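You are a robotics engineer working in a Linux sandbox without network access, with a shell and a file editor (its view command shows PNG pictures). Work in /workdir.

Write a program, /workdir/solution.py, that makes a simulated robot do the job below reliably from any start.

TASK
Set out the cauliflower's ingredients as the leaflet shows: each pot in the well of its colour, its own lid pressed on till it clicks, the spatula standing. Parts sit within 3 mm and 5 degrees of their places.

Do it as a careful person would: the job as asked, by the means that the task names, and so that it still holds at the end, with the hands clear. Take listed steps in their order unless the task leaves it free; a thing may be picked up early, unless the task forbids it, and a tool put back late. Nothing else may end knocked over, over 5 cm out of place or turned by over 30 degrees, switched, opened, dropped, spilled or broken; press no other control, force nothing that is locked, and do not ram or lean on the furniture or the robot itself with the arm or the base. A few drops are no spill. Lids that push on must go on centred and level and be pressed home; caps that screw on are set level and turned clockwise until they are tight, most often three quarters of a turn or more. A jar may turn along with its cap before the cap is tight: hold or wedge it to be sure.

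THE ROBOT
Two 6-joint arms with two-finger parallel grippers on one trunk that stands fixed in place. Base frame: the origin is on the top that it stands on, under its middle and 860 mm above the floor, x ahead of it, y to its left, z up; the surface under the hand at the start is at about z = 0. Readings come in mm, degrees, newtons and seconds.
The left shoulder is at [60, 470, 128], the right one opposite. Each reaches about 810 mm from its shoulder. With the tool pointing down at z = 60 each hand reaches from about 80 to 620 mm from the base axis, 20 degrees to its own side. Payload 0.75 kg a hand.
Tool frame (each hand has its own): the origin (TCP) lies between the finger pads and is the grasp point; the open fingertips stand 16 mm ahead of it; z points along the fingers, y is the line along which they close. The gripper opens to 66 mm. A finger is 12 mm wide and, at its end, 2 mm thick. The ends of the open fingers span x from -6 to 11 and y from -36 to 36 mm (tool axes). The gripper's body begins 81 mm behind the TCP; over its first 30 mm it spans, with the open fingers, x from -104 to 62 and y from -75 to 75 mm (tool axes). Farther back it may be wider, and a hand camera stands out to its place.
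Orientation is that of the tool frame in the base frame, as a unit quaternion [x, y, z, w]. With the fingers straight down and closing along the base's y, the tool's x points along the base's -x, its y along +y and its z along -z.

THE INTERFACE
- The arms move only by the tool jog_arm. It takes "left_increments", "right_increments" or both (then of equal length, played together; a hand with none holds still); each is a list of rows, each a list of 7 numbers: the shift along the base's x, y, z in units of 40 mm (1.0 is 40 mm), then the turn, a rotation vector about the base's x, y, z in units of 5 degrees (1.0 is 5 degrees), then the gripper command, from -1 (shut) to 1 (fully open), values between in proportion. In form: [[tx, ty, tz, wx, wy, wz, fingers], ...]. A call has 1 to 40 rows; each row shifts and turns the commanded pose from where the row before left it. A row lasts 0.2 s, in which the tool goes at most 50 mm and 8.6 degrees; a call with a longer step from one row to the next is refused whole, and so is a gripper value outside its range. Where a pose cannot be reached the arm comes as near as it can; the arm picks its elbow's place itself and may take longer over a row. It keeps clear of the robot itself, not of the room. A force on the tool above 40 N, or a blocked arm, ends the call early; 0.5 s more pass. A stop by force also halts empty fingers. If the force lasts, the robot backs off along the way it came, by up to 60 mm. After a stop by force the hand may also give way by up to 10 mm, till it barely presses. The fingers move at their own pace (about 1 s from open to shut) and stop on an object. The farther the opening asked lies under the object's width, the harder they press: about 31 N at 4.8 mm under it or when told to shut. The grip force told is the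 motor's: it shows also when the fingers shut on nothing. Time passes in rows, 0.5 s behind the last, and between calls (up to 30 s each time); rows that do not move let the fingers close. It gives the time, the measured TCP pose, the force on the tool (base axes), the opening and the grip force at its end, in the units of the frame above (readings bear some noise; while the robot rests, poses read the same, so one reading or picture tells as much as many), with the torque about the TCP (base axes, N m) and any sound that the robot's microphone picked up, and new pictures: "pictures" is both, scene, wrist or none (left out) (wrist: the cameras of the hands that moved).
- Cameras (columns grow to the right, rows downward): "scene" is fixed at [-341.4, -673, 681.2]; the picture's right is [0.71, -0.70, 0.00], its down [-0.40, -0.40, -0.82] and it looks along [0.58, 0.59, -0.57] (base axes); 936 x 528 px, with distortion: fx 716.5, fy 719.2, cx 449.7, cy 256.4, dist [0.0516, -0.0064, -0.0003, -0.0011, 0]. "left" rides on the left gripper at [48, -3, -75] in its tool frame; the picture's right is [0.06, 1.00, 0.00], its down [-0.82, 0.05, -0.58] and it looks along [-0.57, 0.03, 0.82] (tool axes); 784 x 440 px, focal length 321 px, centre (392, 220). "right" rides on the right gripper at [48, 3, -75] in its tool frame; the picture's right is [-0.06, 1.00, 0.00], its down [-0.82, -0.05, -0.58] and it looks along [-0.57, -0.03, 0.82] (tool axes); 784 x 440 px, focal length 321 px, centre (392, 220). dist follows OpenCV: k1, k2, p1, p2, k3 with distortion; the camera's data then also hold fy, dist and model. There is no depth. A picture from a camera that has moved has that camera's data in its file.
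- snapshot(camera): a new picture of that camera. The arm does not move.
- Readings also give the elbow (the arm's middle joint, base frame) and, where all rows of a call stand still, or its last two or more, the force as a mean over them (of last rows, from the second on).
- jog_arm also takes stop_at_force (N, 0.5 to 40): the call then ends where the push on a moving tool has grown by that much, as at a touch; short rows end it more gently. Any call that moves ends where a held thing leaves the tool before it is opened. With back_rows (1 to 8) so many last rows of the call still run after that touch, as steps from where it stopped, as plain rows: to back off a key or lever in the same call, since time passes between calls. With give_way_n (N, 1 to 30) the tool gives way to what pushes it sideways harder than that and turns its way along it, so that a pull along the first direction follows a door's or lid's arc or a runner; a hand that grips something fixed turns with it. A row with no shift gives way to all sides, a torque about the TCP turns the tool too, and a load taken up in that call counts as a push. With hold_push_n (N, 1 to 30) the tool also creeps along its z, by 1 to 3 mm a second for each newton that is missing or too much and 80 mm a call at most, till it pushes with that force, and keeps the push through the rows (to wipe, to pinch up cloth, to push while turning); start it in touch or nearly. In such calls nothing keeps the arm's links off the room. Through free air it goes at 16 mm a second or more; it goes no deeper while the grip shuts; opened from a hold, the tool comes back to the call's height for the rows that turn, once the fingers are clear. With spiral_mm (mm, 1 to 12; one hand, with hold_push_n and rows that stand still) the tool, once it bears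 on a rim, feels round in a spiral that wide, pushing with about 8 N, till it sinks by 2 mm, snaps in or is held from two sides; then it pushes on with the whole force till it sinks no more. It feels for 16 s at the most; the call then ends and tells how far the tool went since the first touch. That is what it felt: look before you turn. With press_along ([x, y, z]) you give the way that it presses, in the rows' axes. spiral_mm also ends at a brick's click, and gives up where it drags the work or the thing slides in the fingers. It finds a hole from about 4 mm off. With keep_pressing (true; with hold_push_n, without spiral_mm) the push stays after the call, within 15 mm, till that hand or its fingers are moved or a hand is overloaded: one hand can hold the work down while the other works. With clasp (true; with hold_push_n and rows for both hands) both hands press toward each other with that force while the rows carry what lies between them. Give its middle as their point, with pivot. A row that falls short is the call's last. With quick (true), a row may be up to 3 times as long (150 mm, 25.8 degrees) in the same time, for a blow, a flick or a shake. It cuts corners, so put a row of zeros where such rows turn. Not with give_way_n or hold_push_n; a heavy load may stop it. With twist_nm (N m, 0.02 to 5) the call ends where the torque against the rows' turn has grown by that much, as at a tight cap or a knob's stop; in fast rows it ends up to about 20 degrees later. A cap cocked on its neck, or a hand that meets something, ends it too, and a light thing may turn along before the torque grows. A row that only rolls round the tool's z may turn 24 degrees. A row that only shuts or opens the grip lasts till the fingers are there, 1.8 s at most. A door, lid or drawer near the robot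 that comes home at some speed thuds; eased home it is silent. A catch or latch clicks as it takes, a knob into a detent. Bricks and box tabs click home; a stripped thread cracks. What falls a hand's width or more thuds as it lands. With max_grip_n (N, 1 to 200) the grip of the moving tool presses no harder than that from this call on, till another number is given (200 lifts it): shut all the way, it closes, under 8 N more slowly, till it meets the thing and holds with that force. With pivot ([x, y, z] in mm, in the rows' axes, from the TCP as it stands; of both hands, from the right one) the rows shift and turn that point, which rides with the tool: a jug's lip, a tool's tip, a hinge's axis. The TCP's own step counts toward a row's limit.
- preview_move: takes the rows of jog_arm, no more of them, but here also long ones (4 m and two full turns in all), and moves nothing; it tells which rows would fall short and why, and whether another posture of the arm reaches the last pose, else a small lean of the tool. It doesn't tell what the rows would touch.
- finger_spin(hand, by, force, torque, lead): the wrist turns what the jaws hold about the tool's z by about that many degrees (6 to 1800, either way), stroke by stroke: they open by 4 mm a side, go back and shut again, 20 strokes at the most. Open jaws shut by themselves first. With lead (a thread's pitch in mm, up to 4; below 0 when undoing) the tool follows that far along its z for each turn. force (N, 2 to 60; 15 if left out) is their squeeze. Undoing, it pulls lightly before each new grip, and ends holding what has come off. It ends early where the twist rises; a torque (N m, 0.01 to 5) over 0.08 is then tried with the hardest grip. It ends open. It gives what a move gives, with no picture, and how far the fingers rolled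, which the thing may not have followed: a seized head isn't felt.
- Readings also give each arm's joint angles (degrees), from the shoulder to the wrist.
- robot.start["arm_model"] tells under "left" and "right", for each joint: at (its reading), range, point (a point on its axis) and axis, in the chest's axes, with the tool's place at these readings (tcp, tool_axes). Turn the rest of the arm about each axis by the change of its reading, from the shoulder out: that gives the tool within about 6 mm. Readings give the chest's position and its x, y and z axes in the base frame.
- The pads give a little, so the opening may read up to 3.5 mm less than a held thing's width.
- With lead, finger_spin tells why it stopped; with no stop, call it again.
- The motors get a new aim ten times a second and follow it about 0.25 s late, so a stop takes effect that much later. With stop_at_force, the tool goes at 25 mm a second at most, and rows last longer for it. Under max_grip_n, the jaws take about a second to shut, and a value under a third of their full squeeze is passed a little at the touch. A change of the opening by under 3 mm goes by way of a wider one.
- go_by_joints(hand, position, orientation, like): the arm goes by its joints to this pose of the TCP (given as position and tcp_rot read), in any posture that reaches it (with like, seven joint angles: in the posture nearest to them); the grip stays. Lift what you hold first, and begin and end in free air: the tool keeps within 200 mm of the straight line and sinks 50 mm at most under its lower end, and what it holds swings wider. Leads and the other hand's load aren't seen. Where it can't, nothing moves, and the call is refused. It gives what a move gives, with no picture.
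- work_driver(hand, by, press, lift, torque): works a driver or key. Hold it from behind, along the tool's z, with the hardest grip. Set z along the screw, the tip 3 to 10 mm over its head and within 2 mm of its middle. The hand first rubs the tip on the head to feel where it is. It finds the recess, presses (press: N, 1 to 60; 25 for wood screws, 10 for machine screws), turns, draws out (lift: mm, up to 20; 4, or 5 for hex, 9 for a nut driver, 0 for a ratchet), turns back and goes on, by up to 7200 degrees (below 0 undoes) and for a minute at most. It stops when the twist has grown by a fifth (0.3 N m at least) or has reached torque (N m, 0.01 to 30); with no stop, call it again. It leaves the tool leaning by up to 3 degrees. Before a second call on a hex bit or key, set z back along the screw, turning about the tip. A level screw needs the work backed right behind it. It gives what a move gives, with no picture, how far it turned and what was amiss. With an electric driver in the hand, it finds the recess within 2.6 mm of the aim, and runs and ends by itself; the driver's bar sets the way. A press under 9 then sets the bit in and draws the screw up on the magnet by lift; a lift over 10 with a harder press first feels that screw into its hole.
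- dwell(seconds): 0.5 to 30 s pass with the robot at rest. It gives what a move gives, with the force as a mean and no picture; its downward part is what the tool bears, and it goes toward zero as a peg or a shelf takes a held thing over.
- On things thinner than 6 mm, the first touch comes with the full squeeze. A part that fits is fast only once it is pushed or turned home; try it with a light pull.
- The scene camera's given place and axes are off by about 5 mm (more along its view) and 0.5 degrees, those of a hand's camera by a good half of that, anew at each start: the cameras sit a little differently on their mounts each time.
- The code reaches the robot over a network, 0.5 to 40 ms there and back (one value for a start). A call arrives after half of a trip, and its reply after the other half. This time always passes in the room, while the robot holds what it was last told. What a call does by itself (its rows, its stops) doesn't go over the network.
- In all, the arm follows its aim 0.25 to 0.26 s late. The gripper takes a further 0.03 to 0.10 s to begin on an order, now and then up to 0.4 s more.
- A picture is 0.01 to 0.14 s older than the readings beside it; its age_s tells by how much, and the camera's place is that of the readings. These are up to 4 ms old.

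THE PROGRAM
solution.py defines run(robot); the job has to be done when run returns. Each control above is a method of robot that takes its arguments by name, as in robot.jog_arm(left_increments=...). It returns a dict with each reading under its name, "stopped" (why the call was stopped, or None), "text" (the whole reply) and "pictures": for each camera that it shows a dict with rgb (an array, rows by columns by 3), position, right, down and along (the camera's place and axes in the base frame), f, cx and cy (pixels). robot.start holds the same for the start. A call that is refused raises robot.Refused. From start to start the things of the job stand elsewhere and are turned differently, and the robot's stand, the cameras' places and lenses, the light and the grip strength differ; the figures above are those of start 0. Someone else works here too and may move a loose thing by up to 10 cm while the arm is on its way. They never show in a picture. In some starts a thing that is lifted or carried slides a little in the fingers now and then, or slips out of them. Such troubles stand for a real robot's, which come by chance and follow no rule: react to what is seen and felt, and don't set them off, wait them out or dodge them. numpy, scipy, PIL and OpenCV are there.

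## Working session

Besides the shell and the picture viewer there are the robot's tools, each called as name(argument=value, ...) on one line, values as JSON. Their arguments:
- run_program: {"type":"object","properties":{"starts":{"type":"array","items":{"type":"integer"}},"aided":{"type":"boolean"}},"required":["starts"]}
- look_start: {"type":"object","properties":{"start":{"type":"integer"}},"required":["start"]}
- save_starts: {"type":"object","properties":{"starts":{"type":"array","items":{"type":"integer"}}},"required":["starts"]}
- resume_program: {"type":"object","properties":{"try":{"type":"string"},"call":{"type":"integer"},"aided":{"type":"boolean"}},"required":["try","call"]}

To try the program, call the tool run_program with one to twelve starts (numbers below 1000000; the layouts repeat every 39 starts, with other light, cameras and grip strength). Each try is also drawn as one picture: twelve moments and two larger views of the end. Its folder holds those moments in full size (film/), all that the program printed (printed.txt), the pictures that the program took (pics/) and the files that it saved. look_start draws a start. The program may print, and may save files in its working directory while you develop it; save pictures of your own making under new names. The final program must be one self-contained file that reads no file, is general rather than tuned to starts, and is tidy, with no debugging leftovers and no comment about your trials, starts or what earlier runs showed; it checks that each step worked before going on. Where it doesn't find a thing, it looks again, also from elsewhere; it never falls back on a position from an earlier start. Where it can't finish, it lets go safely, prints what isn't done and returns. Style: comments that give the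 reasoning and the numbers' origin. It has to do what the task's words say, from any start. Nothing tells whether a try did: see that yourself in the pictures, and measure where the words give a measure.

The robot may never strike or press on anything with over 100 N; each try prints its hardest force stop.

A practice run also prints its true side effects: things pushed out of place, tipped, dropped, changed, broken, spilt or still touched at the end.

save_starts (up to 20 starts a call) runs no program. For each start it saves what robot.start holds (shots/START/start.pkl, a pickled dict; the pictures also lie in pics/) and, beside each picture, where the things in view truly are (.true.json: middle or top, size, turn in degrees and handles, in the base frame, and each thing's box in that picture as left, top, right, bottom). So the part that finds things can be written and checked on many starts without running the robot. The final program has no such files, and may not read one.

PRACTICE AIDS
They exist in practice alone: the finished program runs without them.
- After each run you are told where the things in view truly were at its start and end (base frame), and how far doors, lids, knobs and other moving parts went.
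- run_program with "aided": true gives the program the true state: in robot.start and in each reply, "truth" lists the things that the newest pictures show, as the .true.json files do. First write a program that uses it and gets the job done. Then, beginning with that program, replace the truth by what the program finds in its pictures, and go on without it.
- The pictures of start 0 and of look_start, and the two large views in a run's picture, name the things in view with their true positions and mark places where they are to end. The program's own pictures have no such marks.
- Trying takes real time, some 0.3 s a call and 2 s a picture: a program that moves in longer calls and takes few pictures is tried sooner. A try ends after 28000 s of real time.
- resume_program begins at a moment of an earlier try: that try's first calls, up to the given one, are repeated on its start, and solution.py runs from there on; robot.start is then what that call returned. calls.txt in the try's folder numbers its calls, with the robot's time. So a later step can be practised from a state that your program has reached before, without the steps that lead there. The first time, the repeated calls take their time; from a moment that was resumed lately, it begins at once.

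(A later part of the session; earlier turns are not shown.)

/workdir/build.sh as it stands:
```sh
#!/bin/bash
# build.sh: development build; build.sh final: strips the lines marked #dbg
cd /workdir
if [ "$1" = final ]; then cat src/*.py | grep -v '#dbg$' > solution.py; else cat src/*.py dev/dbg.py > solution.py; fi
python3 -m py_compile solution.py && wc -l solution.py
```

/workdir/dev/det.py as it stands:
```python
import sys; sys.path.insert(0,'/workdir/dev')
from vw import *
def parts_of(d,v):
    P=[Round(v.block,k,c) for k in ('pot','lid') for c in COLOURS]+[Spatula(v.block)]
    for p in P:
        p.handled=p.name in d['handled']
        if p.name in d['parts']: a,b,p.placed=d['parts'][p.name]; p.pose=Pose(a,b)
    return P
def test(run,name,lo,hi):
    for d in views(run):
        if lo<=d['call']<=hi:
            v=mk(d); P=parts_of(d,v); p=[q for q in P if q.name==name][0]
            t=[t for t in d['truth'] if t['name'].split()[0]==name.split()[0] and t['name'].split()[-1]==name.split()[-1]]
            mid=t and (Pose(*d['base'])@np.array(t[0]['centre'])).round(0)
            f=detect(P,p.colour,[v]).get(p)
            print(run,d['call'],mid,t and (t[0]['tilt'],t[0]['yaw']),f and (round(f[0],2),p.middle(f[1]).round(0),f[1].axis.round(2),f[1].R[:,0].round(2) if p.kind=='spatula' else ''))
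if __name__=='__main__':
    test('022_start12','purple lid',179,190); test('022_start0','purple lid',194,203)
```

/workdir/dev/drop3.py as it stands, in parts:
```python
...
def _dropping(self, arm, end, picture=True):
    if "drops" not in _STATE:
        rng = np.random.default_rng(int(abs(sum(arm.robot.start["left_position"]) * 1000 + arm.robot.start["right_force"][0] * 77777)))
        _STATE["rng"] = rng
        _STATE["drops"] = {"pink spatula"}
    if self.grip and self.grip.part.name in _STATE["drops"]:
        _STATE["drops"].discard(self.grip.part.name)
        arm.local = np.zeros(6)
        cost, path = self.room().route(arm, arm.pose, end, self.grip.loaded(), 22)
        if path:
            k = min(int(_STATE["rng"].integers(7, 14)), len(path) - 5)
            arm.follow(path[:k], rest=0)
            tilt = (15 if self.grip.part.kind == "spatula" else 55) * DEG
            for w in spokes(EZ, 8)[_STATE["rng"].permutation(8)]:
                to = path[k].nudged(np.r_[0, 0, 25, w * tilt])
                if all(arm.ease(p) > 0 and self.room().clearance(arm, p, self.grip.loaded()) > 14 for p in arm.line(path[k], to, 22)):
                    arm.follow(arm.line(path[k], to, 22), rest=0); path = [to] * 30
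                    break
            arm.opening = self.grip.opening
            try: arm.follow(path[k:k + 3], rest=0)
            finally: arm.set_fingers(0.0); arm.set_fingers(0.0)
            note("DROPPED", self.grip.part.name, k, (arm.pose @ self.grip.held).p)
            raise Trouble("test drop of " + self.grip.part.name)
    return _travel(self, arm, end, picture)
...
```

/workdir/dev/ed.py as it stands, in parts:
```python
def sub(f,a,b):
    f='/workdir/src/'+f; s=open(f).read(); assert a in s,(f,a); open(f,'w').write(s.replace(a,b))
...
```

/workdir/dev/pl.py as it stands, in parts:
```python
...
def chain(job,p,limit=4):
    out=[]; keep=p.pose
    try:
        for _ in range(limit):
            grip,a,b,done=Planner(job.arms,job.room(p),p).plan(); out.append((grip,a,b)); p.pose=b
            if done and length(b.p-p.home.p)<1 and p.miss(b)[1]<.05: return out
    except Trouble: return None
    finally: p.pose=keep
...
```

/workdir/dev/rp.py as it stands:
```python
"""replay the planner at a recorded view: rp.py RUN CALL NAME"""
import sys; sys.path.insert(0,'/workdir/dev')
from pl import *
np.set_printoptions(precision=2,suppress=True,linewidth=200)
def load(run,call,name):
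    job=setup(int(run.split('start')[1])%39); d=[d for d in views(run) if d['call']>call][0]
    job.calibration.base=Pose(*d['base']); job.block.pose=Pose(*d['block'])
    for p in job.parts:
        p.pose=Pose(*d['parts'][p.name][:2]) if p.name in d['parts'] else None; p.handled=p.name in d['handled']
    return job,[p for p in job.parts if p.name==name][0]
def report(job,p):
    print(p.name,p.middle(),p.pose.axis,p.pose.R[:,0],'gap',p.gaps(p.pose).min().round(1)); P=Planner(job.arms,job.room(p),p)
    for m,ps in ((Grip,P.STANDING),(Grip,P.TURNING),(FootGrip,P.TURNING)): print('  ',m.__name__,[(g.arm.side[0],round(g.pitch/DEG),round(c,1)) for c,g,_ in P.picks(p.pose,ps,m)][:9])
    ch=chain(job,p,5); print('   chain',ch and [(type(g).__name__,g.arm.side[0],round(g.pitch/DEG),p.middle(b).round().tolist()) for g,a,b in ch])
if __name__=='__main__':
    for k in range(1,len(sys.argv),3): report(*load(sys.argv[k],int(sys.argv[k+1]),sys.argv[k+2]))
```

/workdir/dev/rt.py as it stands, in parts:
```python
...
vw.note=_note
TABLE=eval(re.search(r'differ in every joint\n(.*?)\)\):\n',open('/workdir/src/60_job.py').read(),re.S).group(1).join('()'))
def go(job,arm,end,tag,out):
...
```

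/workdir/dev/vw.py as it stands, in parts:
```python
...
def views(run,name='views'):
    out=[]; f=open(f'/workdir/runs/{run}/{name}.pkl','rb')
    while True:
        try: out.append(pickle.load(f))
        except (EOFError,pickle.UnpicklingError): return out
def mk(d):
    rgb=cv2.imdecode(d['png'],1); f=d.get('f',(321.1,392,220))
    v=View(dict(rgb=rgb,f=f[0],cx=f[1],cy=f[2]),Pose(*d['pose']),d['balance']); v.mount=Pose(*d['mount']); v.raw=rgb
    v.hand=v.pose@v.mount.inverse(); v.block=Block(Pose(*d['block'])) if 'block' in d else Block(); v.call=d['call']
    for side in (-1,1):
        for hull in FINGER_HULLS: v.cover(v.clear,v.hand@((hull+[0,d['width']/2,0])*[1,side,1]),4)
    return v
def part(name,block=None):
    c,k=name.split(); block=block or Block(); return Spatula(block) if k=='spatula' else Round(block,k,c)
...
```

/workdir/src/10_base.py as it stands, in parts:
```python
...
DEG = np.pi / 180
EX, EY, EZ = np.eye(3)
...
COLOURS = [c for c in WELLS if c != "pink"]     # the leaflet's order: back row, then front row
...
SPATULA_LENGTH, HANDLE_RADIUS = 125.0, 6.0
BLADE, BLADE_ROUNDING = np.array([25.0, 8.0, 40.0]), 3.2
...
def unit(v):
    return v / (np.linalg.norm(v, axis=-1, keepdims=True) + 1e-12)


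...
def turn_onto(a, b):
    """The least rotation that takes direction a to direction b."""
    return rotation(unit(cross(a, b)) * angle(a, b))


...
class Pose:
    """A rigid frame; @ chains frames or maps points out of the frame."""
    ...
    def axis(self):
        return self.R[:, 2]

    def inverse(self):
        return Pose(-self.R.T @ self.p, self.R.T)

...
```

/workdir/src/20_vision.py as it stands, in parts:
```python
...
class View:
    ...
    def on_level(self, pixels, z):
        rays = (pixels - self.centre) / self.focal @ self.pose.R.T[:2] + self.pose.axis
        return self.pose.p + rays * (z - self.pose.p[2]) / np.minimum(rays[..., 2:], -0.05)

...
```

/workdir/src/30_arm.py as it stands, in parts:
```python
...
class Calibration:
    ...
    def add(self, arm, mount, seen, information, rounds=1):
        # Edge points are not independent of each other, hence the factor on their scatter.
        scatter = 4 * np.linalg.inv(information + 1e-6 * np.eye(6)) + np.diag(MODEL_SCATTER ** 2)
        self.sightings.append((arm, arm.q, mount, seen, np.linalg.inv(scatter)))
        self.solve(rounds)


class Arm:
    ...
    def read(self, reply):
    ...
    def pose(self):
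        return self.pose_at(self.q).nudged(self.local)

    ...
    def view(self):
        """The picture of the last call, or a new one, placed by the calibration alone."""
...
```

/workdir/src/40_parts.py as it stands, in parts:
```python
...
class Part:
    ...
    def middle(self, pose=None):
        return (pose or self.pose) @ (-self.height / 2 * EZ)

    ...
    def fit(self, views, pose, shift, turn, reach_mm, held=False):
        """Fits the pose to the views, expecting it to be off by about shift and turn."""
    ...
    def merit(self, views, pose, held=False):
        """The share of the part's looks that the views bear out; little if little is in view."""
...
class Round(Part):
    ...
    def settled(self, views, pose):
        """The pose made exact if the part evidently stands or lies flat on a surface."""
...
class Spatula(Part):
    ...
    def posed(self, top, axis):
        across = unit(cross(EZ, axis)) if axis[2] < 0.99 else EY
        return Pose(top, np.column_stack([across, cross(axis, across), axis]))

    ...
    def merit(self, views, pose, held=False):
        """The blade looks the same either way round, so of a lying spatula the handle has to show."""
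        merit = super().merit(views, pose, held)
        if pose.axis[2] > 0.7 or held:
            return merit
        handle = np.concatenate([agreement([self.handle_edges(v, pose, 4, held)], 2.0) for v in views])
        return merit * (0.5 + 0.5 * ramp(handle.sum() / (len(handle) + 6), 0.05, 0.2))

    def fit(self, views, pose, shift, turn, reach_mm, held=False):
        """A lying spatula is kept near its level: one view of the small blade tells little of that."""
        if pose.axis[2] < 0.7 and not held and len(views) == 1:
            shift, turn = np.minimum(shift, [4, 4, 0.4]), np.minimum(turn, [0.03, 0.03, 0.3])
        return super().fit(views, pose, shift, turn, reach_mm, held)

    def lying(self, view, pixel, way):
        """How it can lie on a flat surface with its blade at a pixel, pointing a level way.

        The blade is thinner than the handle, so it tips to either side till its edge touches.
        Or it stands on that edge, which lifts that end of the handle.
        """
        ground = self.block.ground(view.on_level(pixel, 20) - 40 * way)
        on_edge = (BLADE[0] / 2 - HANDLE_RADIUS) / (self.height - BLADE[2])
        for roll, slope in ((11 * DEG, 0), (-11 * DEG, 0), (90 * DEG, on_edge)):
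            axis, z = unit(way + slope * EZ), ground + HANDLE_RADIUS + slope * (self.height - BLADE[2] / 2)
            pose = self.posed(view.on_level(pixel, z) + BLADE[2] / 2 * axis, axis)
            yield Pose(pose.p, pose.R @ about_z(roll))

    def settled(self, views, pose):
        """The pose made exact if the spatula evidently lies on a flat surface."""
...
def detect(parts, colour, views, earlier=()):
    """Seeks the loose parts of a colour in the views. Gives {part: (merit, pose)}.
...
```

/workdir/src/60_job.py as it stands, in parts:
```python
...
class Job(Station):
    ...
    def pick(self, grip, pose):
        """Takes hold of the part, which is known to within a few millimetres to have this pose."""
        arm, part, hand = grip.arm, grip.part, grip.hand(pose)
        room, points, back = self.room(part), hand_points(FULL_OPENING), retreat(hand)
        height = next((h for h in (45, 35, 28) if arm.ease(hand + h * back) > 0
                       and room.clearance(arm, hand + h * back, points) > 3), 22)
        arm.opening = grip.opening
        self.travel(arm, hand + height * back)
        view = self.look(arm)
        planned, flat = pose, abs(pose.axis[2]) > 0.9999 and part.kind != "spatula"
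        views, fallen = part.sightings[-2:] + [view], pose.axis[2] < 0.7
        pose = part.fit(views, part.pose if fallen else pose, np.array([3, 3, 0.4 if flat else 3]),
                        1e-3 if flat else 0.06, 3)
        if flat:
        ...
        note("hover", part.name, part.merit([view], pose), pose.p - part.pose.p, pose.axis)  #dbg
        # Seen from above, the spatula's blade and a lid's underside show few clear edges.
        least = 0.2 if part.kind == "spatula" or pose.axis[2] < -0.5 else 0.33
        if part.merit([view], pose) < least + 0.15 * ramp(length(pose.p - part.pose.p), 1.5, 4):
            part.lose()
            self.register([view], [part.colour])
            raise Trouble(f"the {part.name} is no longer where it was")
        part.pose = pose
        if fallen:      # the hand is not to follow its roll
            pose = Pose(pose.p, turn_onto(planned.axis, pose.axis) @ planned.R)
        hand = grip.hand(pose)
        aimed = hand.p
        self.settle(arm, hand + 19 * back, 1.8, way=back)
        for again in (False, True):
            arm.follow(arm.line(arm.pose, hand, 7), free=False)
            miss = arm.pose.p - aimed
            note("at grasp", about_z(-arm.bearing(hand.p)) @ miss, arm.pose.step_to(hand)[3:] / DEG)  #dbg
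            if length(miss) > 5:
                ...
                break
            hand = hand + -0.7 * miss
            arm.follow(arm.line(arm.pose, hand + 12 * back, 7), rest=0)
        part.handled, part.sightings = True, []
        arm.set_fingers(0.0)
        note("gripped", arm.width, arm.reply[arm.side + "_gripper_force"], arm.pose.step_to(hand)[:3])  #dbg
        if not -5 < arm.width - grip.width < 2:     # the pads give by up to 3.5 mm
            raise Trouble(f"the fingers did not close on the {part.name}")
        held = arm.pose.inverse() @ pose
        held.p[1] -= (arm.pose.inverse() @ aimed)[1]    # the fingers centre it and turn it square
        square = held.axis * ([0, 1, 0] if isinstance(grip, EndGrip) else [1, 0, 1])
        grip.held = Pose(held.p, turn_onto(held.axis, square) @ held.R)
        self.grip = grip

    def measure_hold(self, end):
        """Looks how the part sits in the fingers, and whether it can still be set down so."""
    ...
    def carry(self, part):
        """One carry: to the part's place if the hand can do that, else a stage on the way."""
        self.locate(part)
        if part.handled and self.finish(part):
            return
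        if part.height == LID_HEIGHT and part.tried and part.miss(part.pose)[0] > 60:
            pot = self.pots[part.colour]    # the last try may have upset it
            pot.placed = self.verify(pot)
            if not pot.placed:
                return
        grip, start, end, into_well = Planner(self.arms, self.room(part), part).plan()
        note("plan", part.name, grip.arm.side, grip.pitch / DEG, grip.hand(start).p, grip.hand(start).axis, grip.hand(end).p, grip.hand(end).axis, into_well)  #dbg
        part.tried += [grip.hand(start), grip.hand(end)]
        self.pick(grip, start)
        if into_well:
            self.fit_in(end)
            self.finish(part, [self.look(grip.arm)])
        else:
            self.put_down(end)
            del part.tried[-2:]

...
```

```bash
cd /workdir && cat > dev/hv.py <<'E'
"""replay locate + hover + planning for the lying spatula in recorded runs"""
import sys,os,re; sys.path.insert(0,'/workdir/dev')
from rp import *
from det import parts_of
def one(run):
    L=open(f'/workdir/runs/{run}/notes.txt').read().split('\n'); D=views(run); out=[]; seen=set()
    k0=next((i for i,l in enumerate(L) if 'DROPPED' in l),None)
    if k0 is None: return out
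    loc=[]
    for l in L[k0:]:
        m=re.match(r'\[(\d+) \d+s\] (locate|hover|TROUBLE no way|plan) .*pink|\[(\d+) \d+s\] (locate|hover|plan) pink',l)
        if not m: continue
        c=int(m[1] or m[3]); kind=m[2] or m[4]
        if kind=='locate': loc.append(c); continue
        if len(out)>=4 or not loc: continue
        V=[mk([d for d in D if d['call']==x][-1]) for x in loc[-2:]]; d=[d for d in D if d['call']==loc[-1]][-1]
        P=parts_of(d,V[-1]); p=P[-1]; f=detect(P,'pink',V[-1:],V[:-1]).get(p)
        if not f: out.append((run,c,'not found')); continue
        if f[1].axis[2]>.7: continue
        if kind=='hover':
            v=mk([d for d in D if d['call']==c][-1]); pose=p.settled(V+[v],p.fit(V+[v],f[1],3,.06,3))
            out.append((run,c,'hover %.2f'%p.merit([v],pose),(pose.p-f[1].p).round(1),p.middle(pose).round(1),pose.axis.round(2),'was',l.split()[5]))
        else:
            key=tuple((p.middle(f[1])/8).round())
            if key in seen: continue
            seen.add(key)
            job,q=load(run,loc[-1]-1,'pink spatula'); q.pose=f[1]; ch=chain(job,q,5)
            out.append((run,c,p.middle(f[1]).round(1),f[1].axis.round(2),'chain',ch and [(type(g).__name__,g.arm.side[0],round(g.pitch/DEG),q.middle(b).round().tolist()) for g,a,b in ch]))
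    return out
if __name__=='__main__':
    from multiprocessing import Pool
    with Pool(2) as pool:
        for R in pool.imap(one,sys.argv[1:]):
            for r in R: print(*r)
E
time python3 dev/hv.py 026_start{74,75,76,77,78,79,80,81,83} 2>&1 | cut -c1-260
```

```text
026_start74 316 [ -20.  -216.2   18. ] [-0.87  0.5   0.  ] chain [('Grip', 'r', -90, [-40.0, -255.0, 18.0]), ('Grip', 'r', 52, [-70.0, -210.0, 74.0]), ('Grip', 'r', 0, [-45.0, -132.0, 94.0])]
026_start74 317 hover 0.67 [ 0.4 -0.3  0. ] [ -19.6 -216.4   18. ] [-0.87  0.5  -0.  ] was 0.58
026_start74 331 [ -40.9 -255.4   18. ] [-0.71  0.71  0.  ] chain [('Grip', 'r', 52, [-70.0, -210.0, 74.0]), ('Grip', 'r', 0, [-45.0, -132.0, 94.0])]
026_start74 332 hover 0.61 [ 0.1 -0.2  0. ] [ -40.8 -255.7   18. ] [-0.71  0.71 -0.  ] was 0.57
026_start75 271 [ 127.2 -303.3   17.5] [ 0.97 -0.13 -0.21] chain [('Grip', 'r', 90, [50.0, -285.0, 18.0]), ('Grip', 'r', 52, [20.0, -225.0, 74.0]), ('Grip', 'r', 0, [-45.0, -132.0, 94.0])]
026_start75 272 hover 0.64 [-0.2  0.   0. ] [ 127.2 -303.7   18.9] [ 0.96 -0.13 -0.24] was 0.74
026_start75 283 [  50.  -283.8   18. ] [ 0.71 -0.71  0.  ] chain [('Grip', 'r', 52, [20.0, -225.0, 74.0]), ('Grip', 'r', 0, [-45.0, -132.0, 94.0])]
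026_start75 289 [  49.5 -284.3   19.6] [ 0.7  -0.71  0.03] chain [('Grip', 'r', 52, [20.0, -225.0, 74.0]), ('Grip', 'r', 0, [-45.0, -132.0, 94.0])]
026_start76 345 [  83.5 -270.6   20.4] [0.04 0.99 0.1 ] chain [('Grip', 'r', -52, [20.0, -210.0, 74.0]), ('Grip', 'r', 0, [-45.0, -132.0, 94.0])]
026_start76 347 hover 0.67 [ 0.1  0.  -0.1] [  83.3 -270.7   21.2] [0.04 1.   0.09] was 0.15
026_start76 355 hover 0.72 [ 0.1 -0.3  0.6] [  83.3 -271.1   22.7] [0.04 1.   0.08] was 0.15
026_start76 363 hover 0.67 [ 0.1  0.  -0.1] [  83.2 -270.7   21. ] [0.04 1.   0.09] was 0.15
026_start77 312 [ 148.4 -280.4   10.2] [ 0.36 -0.92 -0.12] chain [('FootGrip', 'r', 90, [50.0, -285.0, 18.0]), ('Grip', 'r', 52, [20.0, -225.0, 74.0]), ('Grip', 'r', 0, [-45.0, -132.0, 94.0])]
026_start77 313 hover 0.76 [-0.3 -0.1  0.4] [ 148.2 -280.7   11.6] [ 0.36 -0.92 -0.14] was 0.77
026_start77 324 [  49.7 -282.1   18. ] [ 0.71 -0.7  -0.  ] chain [('Grip', 'r', 52, [20.0, -225.0, 74.0]), ('Grip', 'r', 0, [-45.0, -132.0, 94.0])]
026_start77 348 hover 0.67 [ 0.  -0.1  0. ] [  49.8 -281.8   18. ] [ 0.71 -0.71  0.  ] was 0.61
026_start78 315 [  64.1 -265.6   18. ] [-0.01  1.    0.  ] chain [('Grip', 'r', 90, [50.0, -255.0, 18.0]), ('Grip', 'r', 52, [20.0, -210.0, 74.0]), ('Grip', 'r', 0, [-45.0, -132.0, 94.0])]
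026_start78 316 hover 0.61 [0.1 0.  0. ] [  64.1 -265.6   18. ] [-0.01  1.    0.  ] was 0.58
026_start78 328 [  47.8 -254.3   18. ] [ 0.72 -0.7   0.  ] chain [('Grip', 'r', 52, [20.0, -210.0, 74.0]), ('Grip', 'r', 0, [-45.0, -132.0, 94.0])]
026_start79 331 [  82.1 -300.2   33.1] [ 0.06  0.99 -0.15] chain [('Grip', 'r', -52, [20.0, -210.0, 74.0]), ('Grip', 'r', 0, [-45.0, -132.0, 94.0])]
026_start79 333 hover 0.52 [-0.  -0.1  0.3] [  82.2 -300.2   33.5] [ 0.05  0.99 -0.15] was 0.16
026_start79 339 [  82.1 -299.7   32.4] [ 0.05  0.99 -0.15] chain [('Grip', 'r', -52, [20.0, -210.0, 74.0]), ('Grip', 'r', 0, [-45.0, -132.0, 94.0])]
026_start79 341 hover 0.63 [ 0.  -0.1  0. ] [  82.2 -299.9   32.5] [ 0.05  0.99 -0.15] was 0.18
026_start80 282 [  74.3 -238.5   22.7] [0.05 1.   0.08] chain [('Grip', 'r', -52, [20.0, -210.0, 74.0]), ('Grip', 'r', 0, [-45.0, -132.0, 94.0])]
026_start80 284 hover 0.40 [0. 0. 0.] [  74.7 -238.5   22.8] [0.04 1.   0.08] was 0.08
026_start80 292 hover 0.59 [ 0.2  0.1 -0. ] [  74.6 -238.5   22.8] [0.04 1.   0.08] was 0.04
026_start80 300 hover 0.32 [ 0.  -0.1  0. ] [  74.7 -238.3   22.8] [0.04 1.   0.08] was 0.09
026_start81 361 [  82.9 -263.1   18. ] [-0.55  0.83  0.  ] chain [('Grip', 'r', 90, [50.0, -255.0, 18.0]), ('Grip', 'r', 52, [20.0, -210.0, 74.0]), ('Grip', 'r', 0, [-45.0, -132.0, 94.0])]
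026_start81 362 hover 0.44 [-0.  0. -0.] [  83.1 -262.9   18. ] [-0.55  0.83  0.  ] was 0.61
026_start83 284 [  -8.3 -225.3   18. ] [-1.    0.07  0.  ] chain [('Grip', 'r', 52, [-55.0, -210.0, 74.0]), ('Grip', 'r', 0, [-45.0, -132.0, 94.0])]
026_start83 285 hover 0.56 [ 0.  -0.1 -0. ] [  -8.2 -225.    18. ] [-1.    0.06  0.  ] was 0.50
026_start83 296 [ -38.7 -255.5   18. ] [-0.71  0.71  0.  ] chain [('Grip', 'r', 52, [-70.0, -210.0, 74.0]), ('Grip', 'r', 0, [-45.0, -132.0, 94.0])]
026_start83 297 hover 0.69 [-0.1  0.2 -0. ] [ -38.6 -255.2   18. ] [-0.71  0.7   0.  ] was 0.69
real	1m54.701s
user	2m18.481s
sys	0m1.485s
```

```bash
cd /workdir && python3 - <<'E'
import sys; sys.path.insert(0,'dev')
from ed import *
sub('60_job.py','''        """Takes hold of the part, which is known to within a few millimetres to have this pose."""
''','''        """Takes hold of the part, which is known to within a few millimetres to have this pose.

        The hand does not follow the roll of a part that has fallen; gives that roll.
        """
''')
sub('60_job.py','''        if fallen:      # the hand is not to follow its roll
''','''        if fallen:
''')
sub('60_job.py','''        held = arm.pose.inverse() @ pose
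''','''        held = arm.pose.inverse() @ part.pose
''')
sub('60_job.py','''        grip.held = Pose(held.p, turn_onto(held.axis, square) @ held.R)
        self.grip = grip
''','''        grip.held = Pose(held.p, turn_onto(held.axis, square) @ held.R)
        self.grip = grip
        return pose.inverse() @ part.pose
''')
sub('60_job.py','''        self.pick(grip, start)
''','''        end = end @ self.pick(grip, start)
''')
sub('40_parts.py','''            axis, z = unit(way + slope * EZ), ground + HANDLE_RADIUS + slope * (self.height - BLADE[2] / 2)
            pose = self.posed(view.on_level(pixel, z) + BLADE[2] / 2 * axis, axis)
''','''            axis, lift = unit(way + slope * EZ), slope * (self.height - BLADE[2] / 2)
            middle = view.on_level(pixel, ground + HANDLE_RADIUS + lift)
            pose = self.posed(middle + BLADE[2] / 2 * axis, axis)
''')
s=open('dev/drop3.py').read()
s=s.replace('''_STATE["drops"] = {"pink spatula"}''','''_STATE["drops"] = {"pink spatula", COLOURS[rng.integers(7)] + (" lid" if rng.random() < .6 else " pot")}''')
s=s.replace('(15 if self.grip.part.kind == "spatula" else 55)','(10 if self.grip.part.kind == "spatula" else 20)').replace('np.r_[0, 0, 25, w * tilt]','np.r_[0, 0, 12, w * tilt]').replace('int(_STATE["rng"].integers(7, 14))','int(_STATE["rng"].integers(7, 18))')
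open('dev/drop4.py','w').write(s)
E
grep -n "class Pose" -A42 src/10_base.py | head -60; awk 'length>105' src/*.py | grep -v '#dbg' | head; grep -c "left the tool" runs/026_start*/notes.txt | tr '\n' ' '; time python3 dev/rt.py 2>&1 | tail -5
```

```text
96:class Pose:
97-    """A rigid frame; @ chains frames or maps points out of the frame."""
98-
99-    def __init__(self, p=(0, 0, 0), R=np.eye(3)):
100-        self.p, self.R = np.asarray(p, float), R
101-
102-    def __matmul__(self, other):
103-        if isinstance(other, Pose):
104-            return Pose(self.p + self.R @ other.p, self.R @ other.R)
105-        return np.asarray(other, float) @ self.R.T + self.p
106-
107-    def __add__(self, shift):
108-        return Pose(self.p + shift, self.R)
109-
110-    @property
111-    def axis(self):
112-        return self.R[:, 2]
113-
114-    def inverse(self):
115-        return Pose(-self.R.T @ self.p, self.R.T)
116-
117-    def nudged(self, step):
118-        """Shifted by step[:3] and turned about its own origin by step[3:]."""
119-        return Pose(self.p + step[:3], rotation(step[3:]) @ self.R)
120-
121-    def step_to(self, other):
122-        return np.r_[other.p - self.p, rotvec(other.R @ self.R.T)]
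123-
124-
125-def level(pose):
126-    """The nearest pose that only shifts along the table and turns about the vertical."""
127-    return Pose(pose.p * [1, 1, 0], rotation(np.arctan2(pose.R[1, 0], pose.R[0, 0]) * EZ))
128-
129-
130-class Block:
131-    """The block with its wells. It lies loose on the board, so its pose is kept up to date."""
132-
133-    def __init__(self, pose=Pose()):
134-        self.pose = pose
135-
136-    def well(self, colour, z=BLOCK[2]):
137-        return self.pose @ [*WELLS[colour][:2], z]
138-
runs/026_start72/notes.txt:6 runs/026_start73/notes.txt:0 runs/026_start74/notes.txt:2 runs/026_start75/notes.txt:0 runs/026_start76/notes.txt:2 runs/026_start77/notes.txt:2 runs/026_start78/notes.txt:0 runs/026_start79/notes.txt:0 runs/026_start80/notes.txt:0 runs/026_start81/notes.txt:0 runs/026_start82/notes.txt:2 runs/026_start83/notes.txt:6 34 21s blue pot x2; red lid pinch; red lid x2; blue pot x2; red lid pinch; red lid x2
35 7s orange lid x2
36 7s purple pot x2
37 7s 
38 8s purple pot x2; red lid x2
real	4m25.311s
user	6m56.254s
sys	0m0.443s
```

```bash
cd /workdir && ./build.sh && cat dev/drop4.py >> solution.py && python3 -m py_compile solution.py && cp -r src /tmp/src_027
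```

```text
2293 solution.py
```

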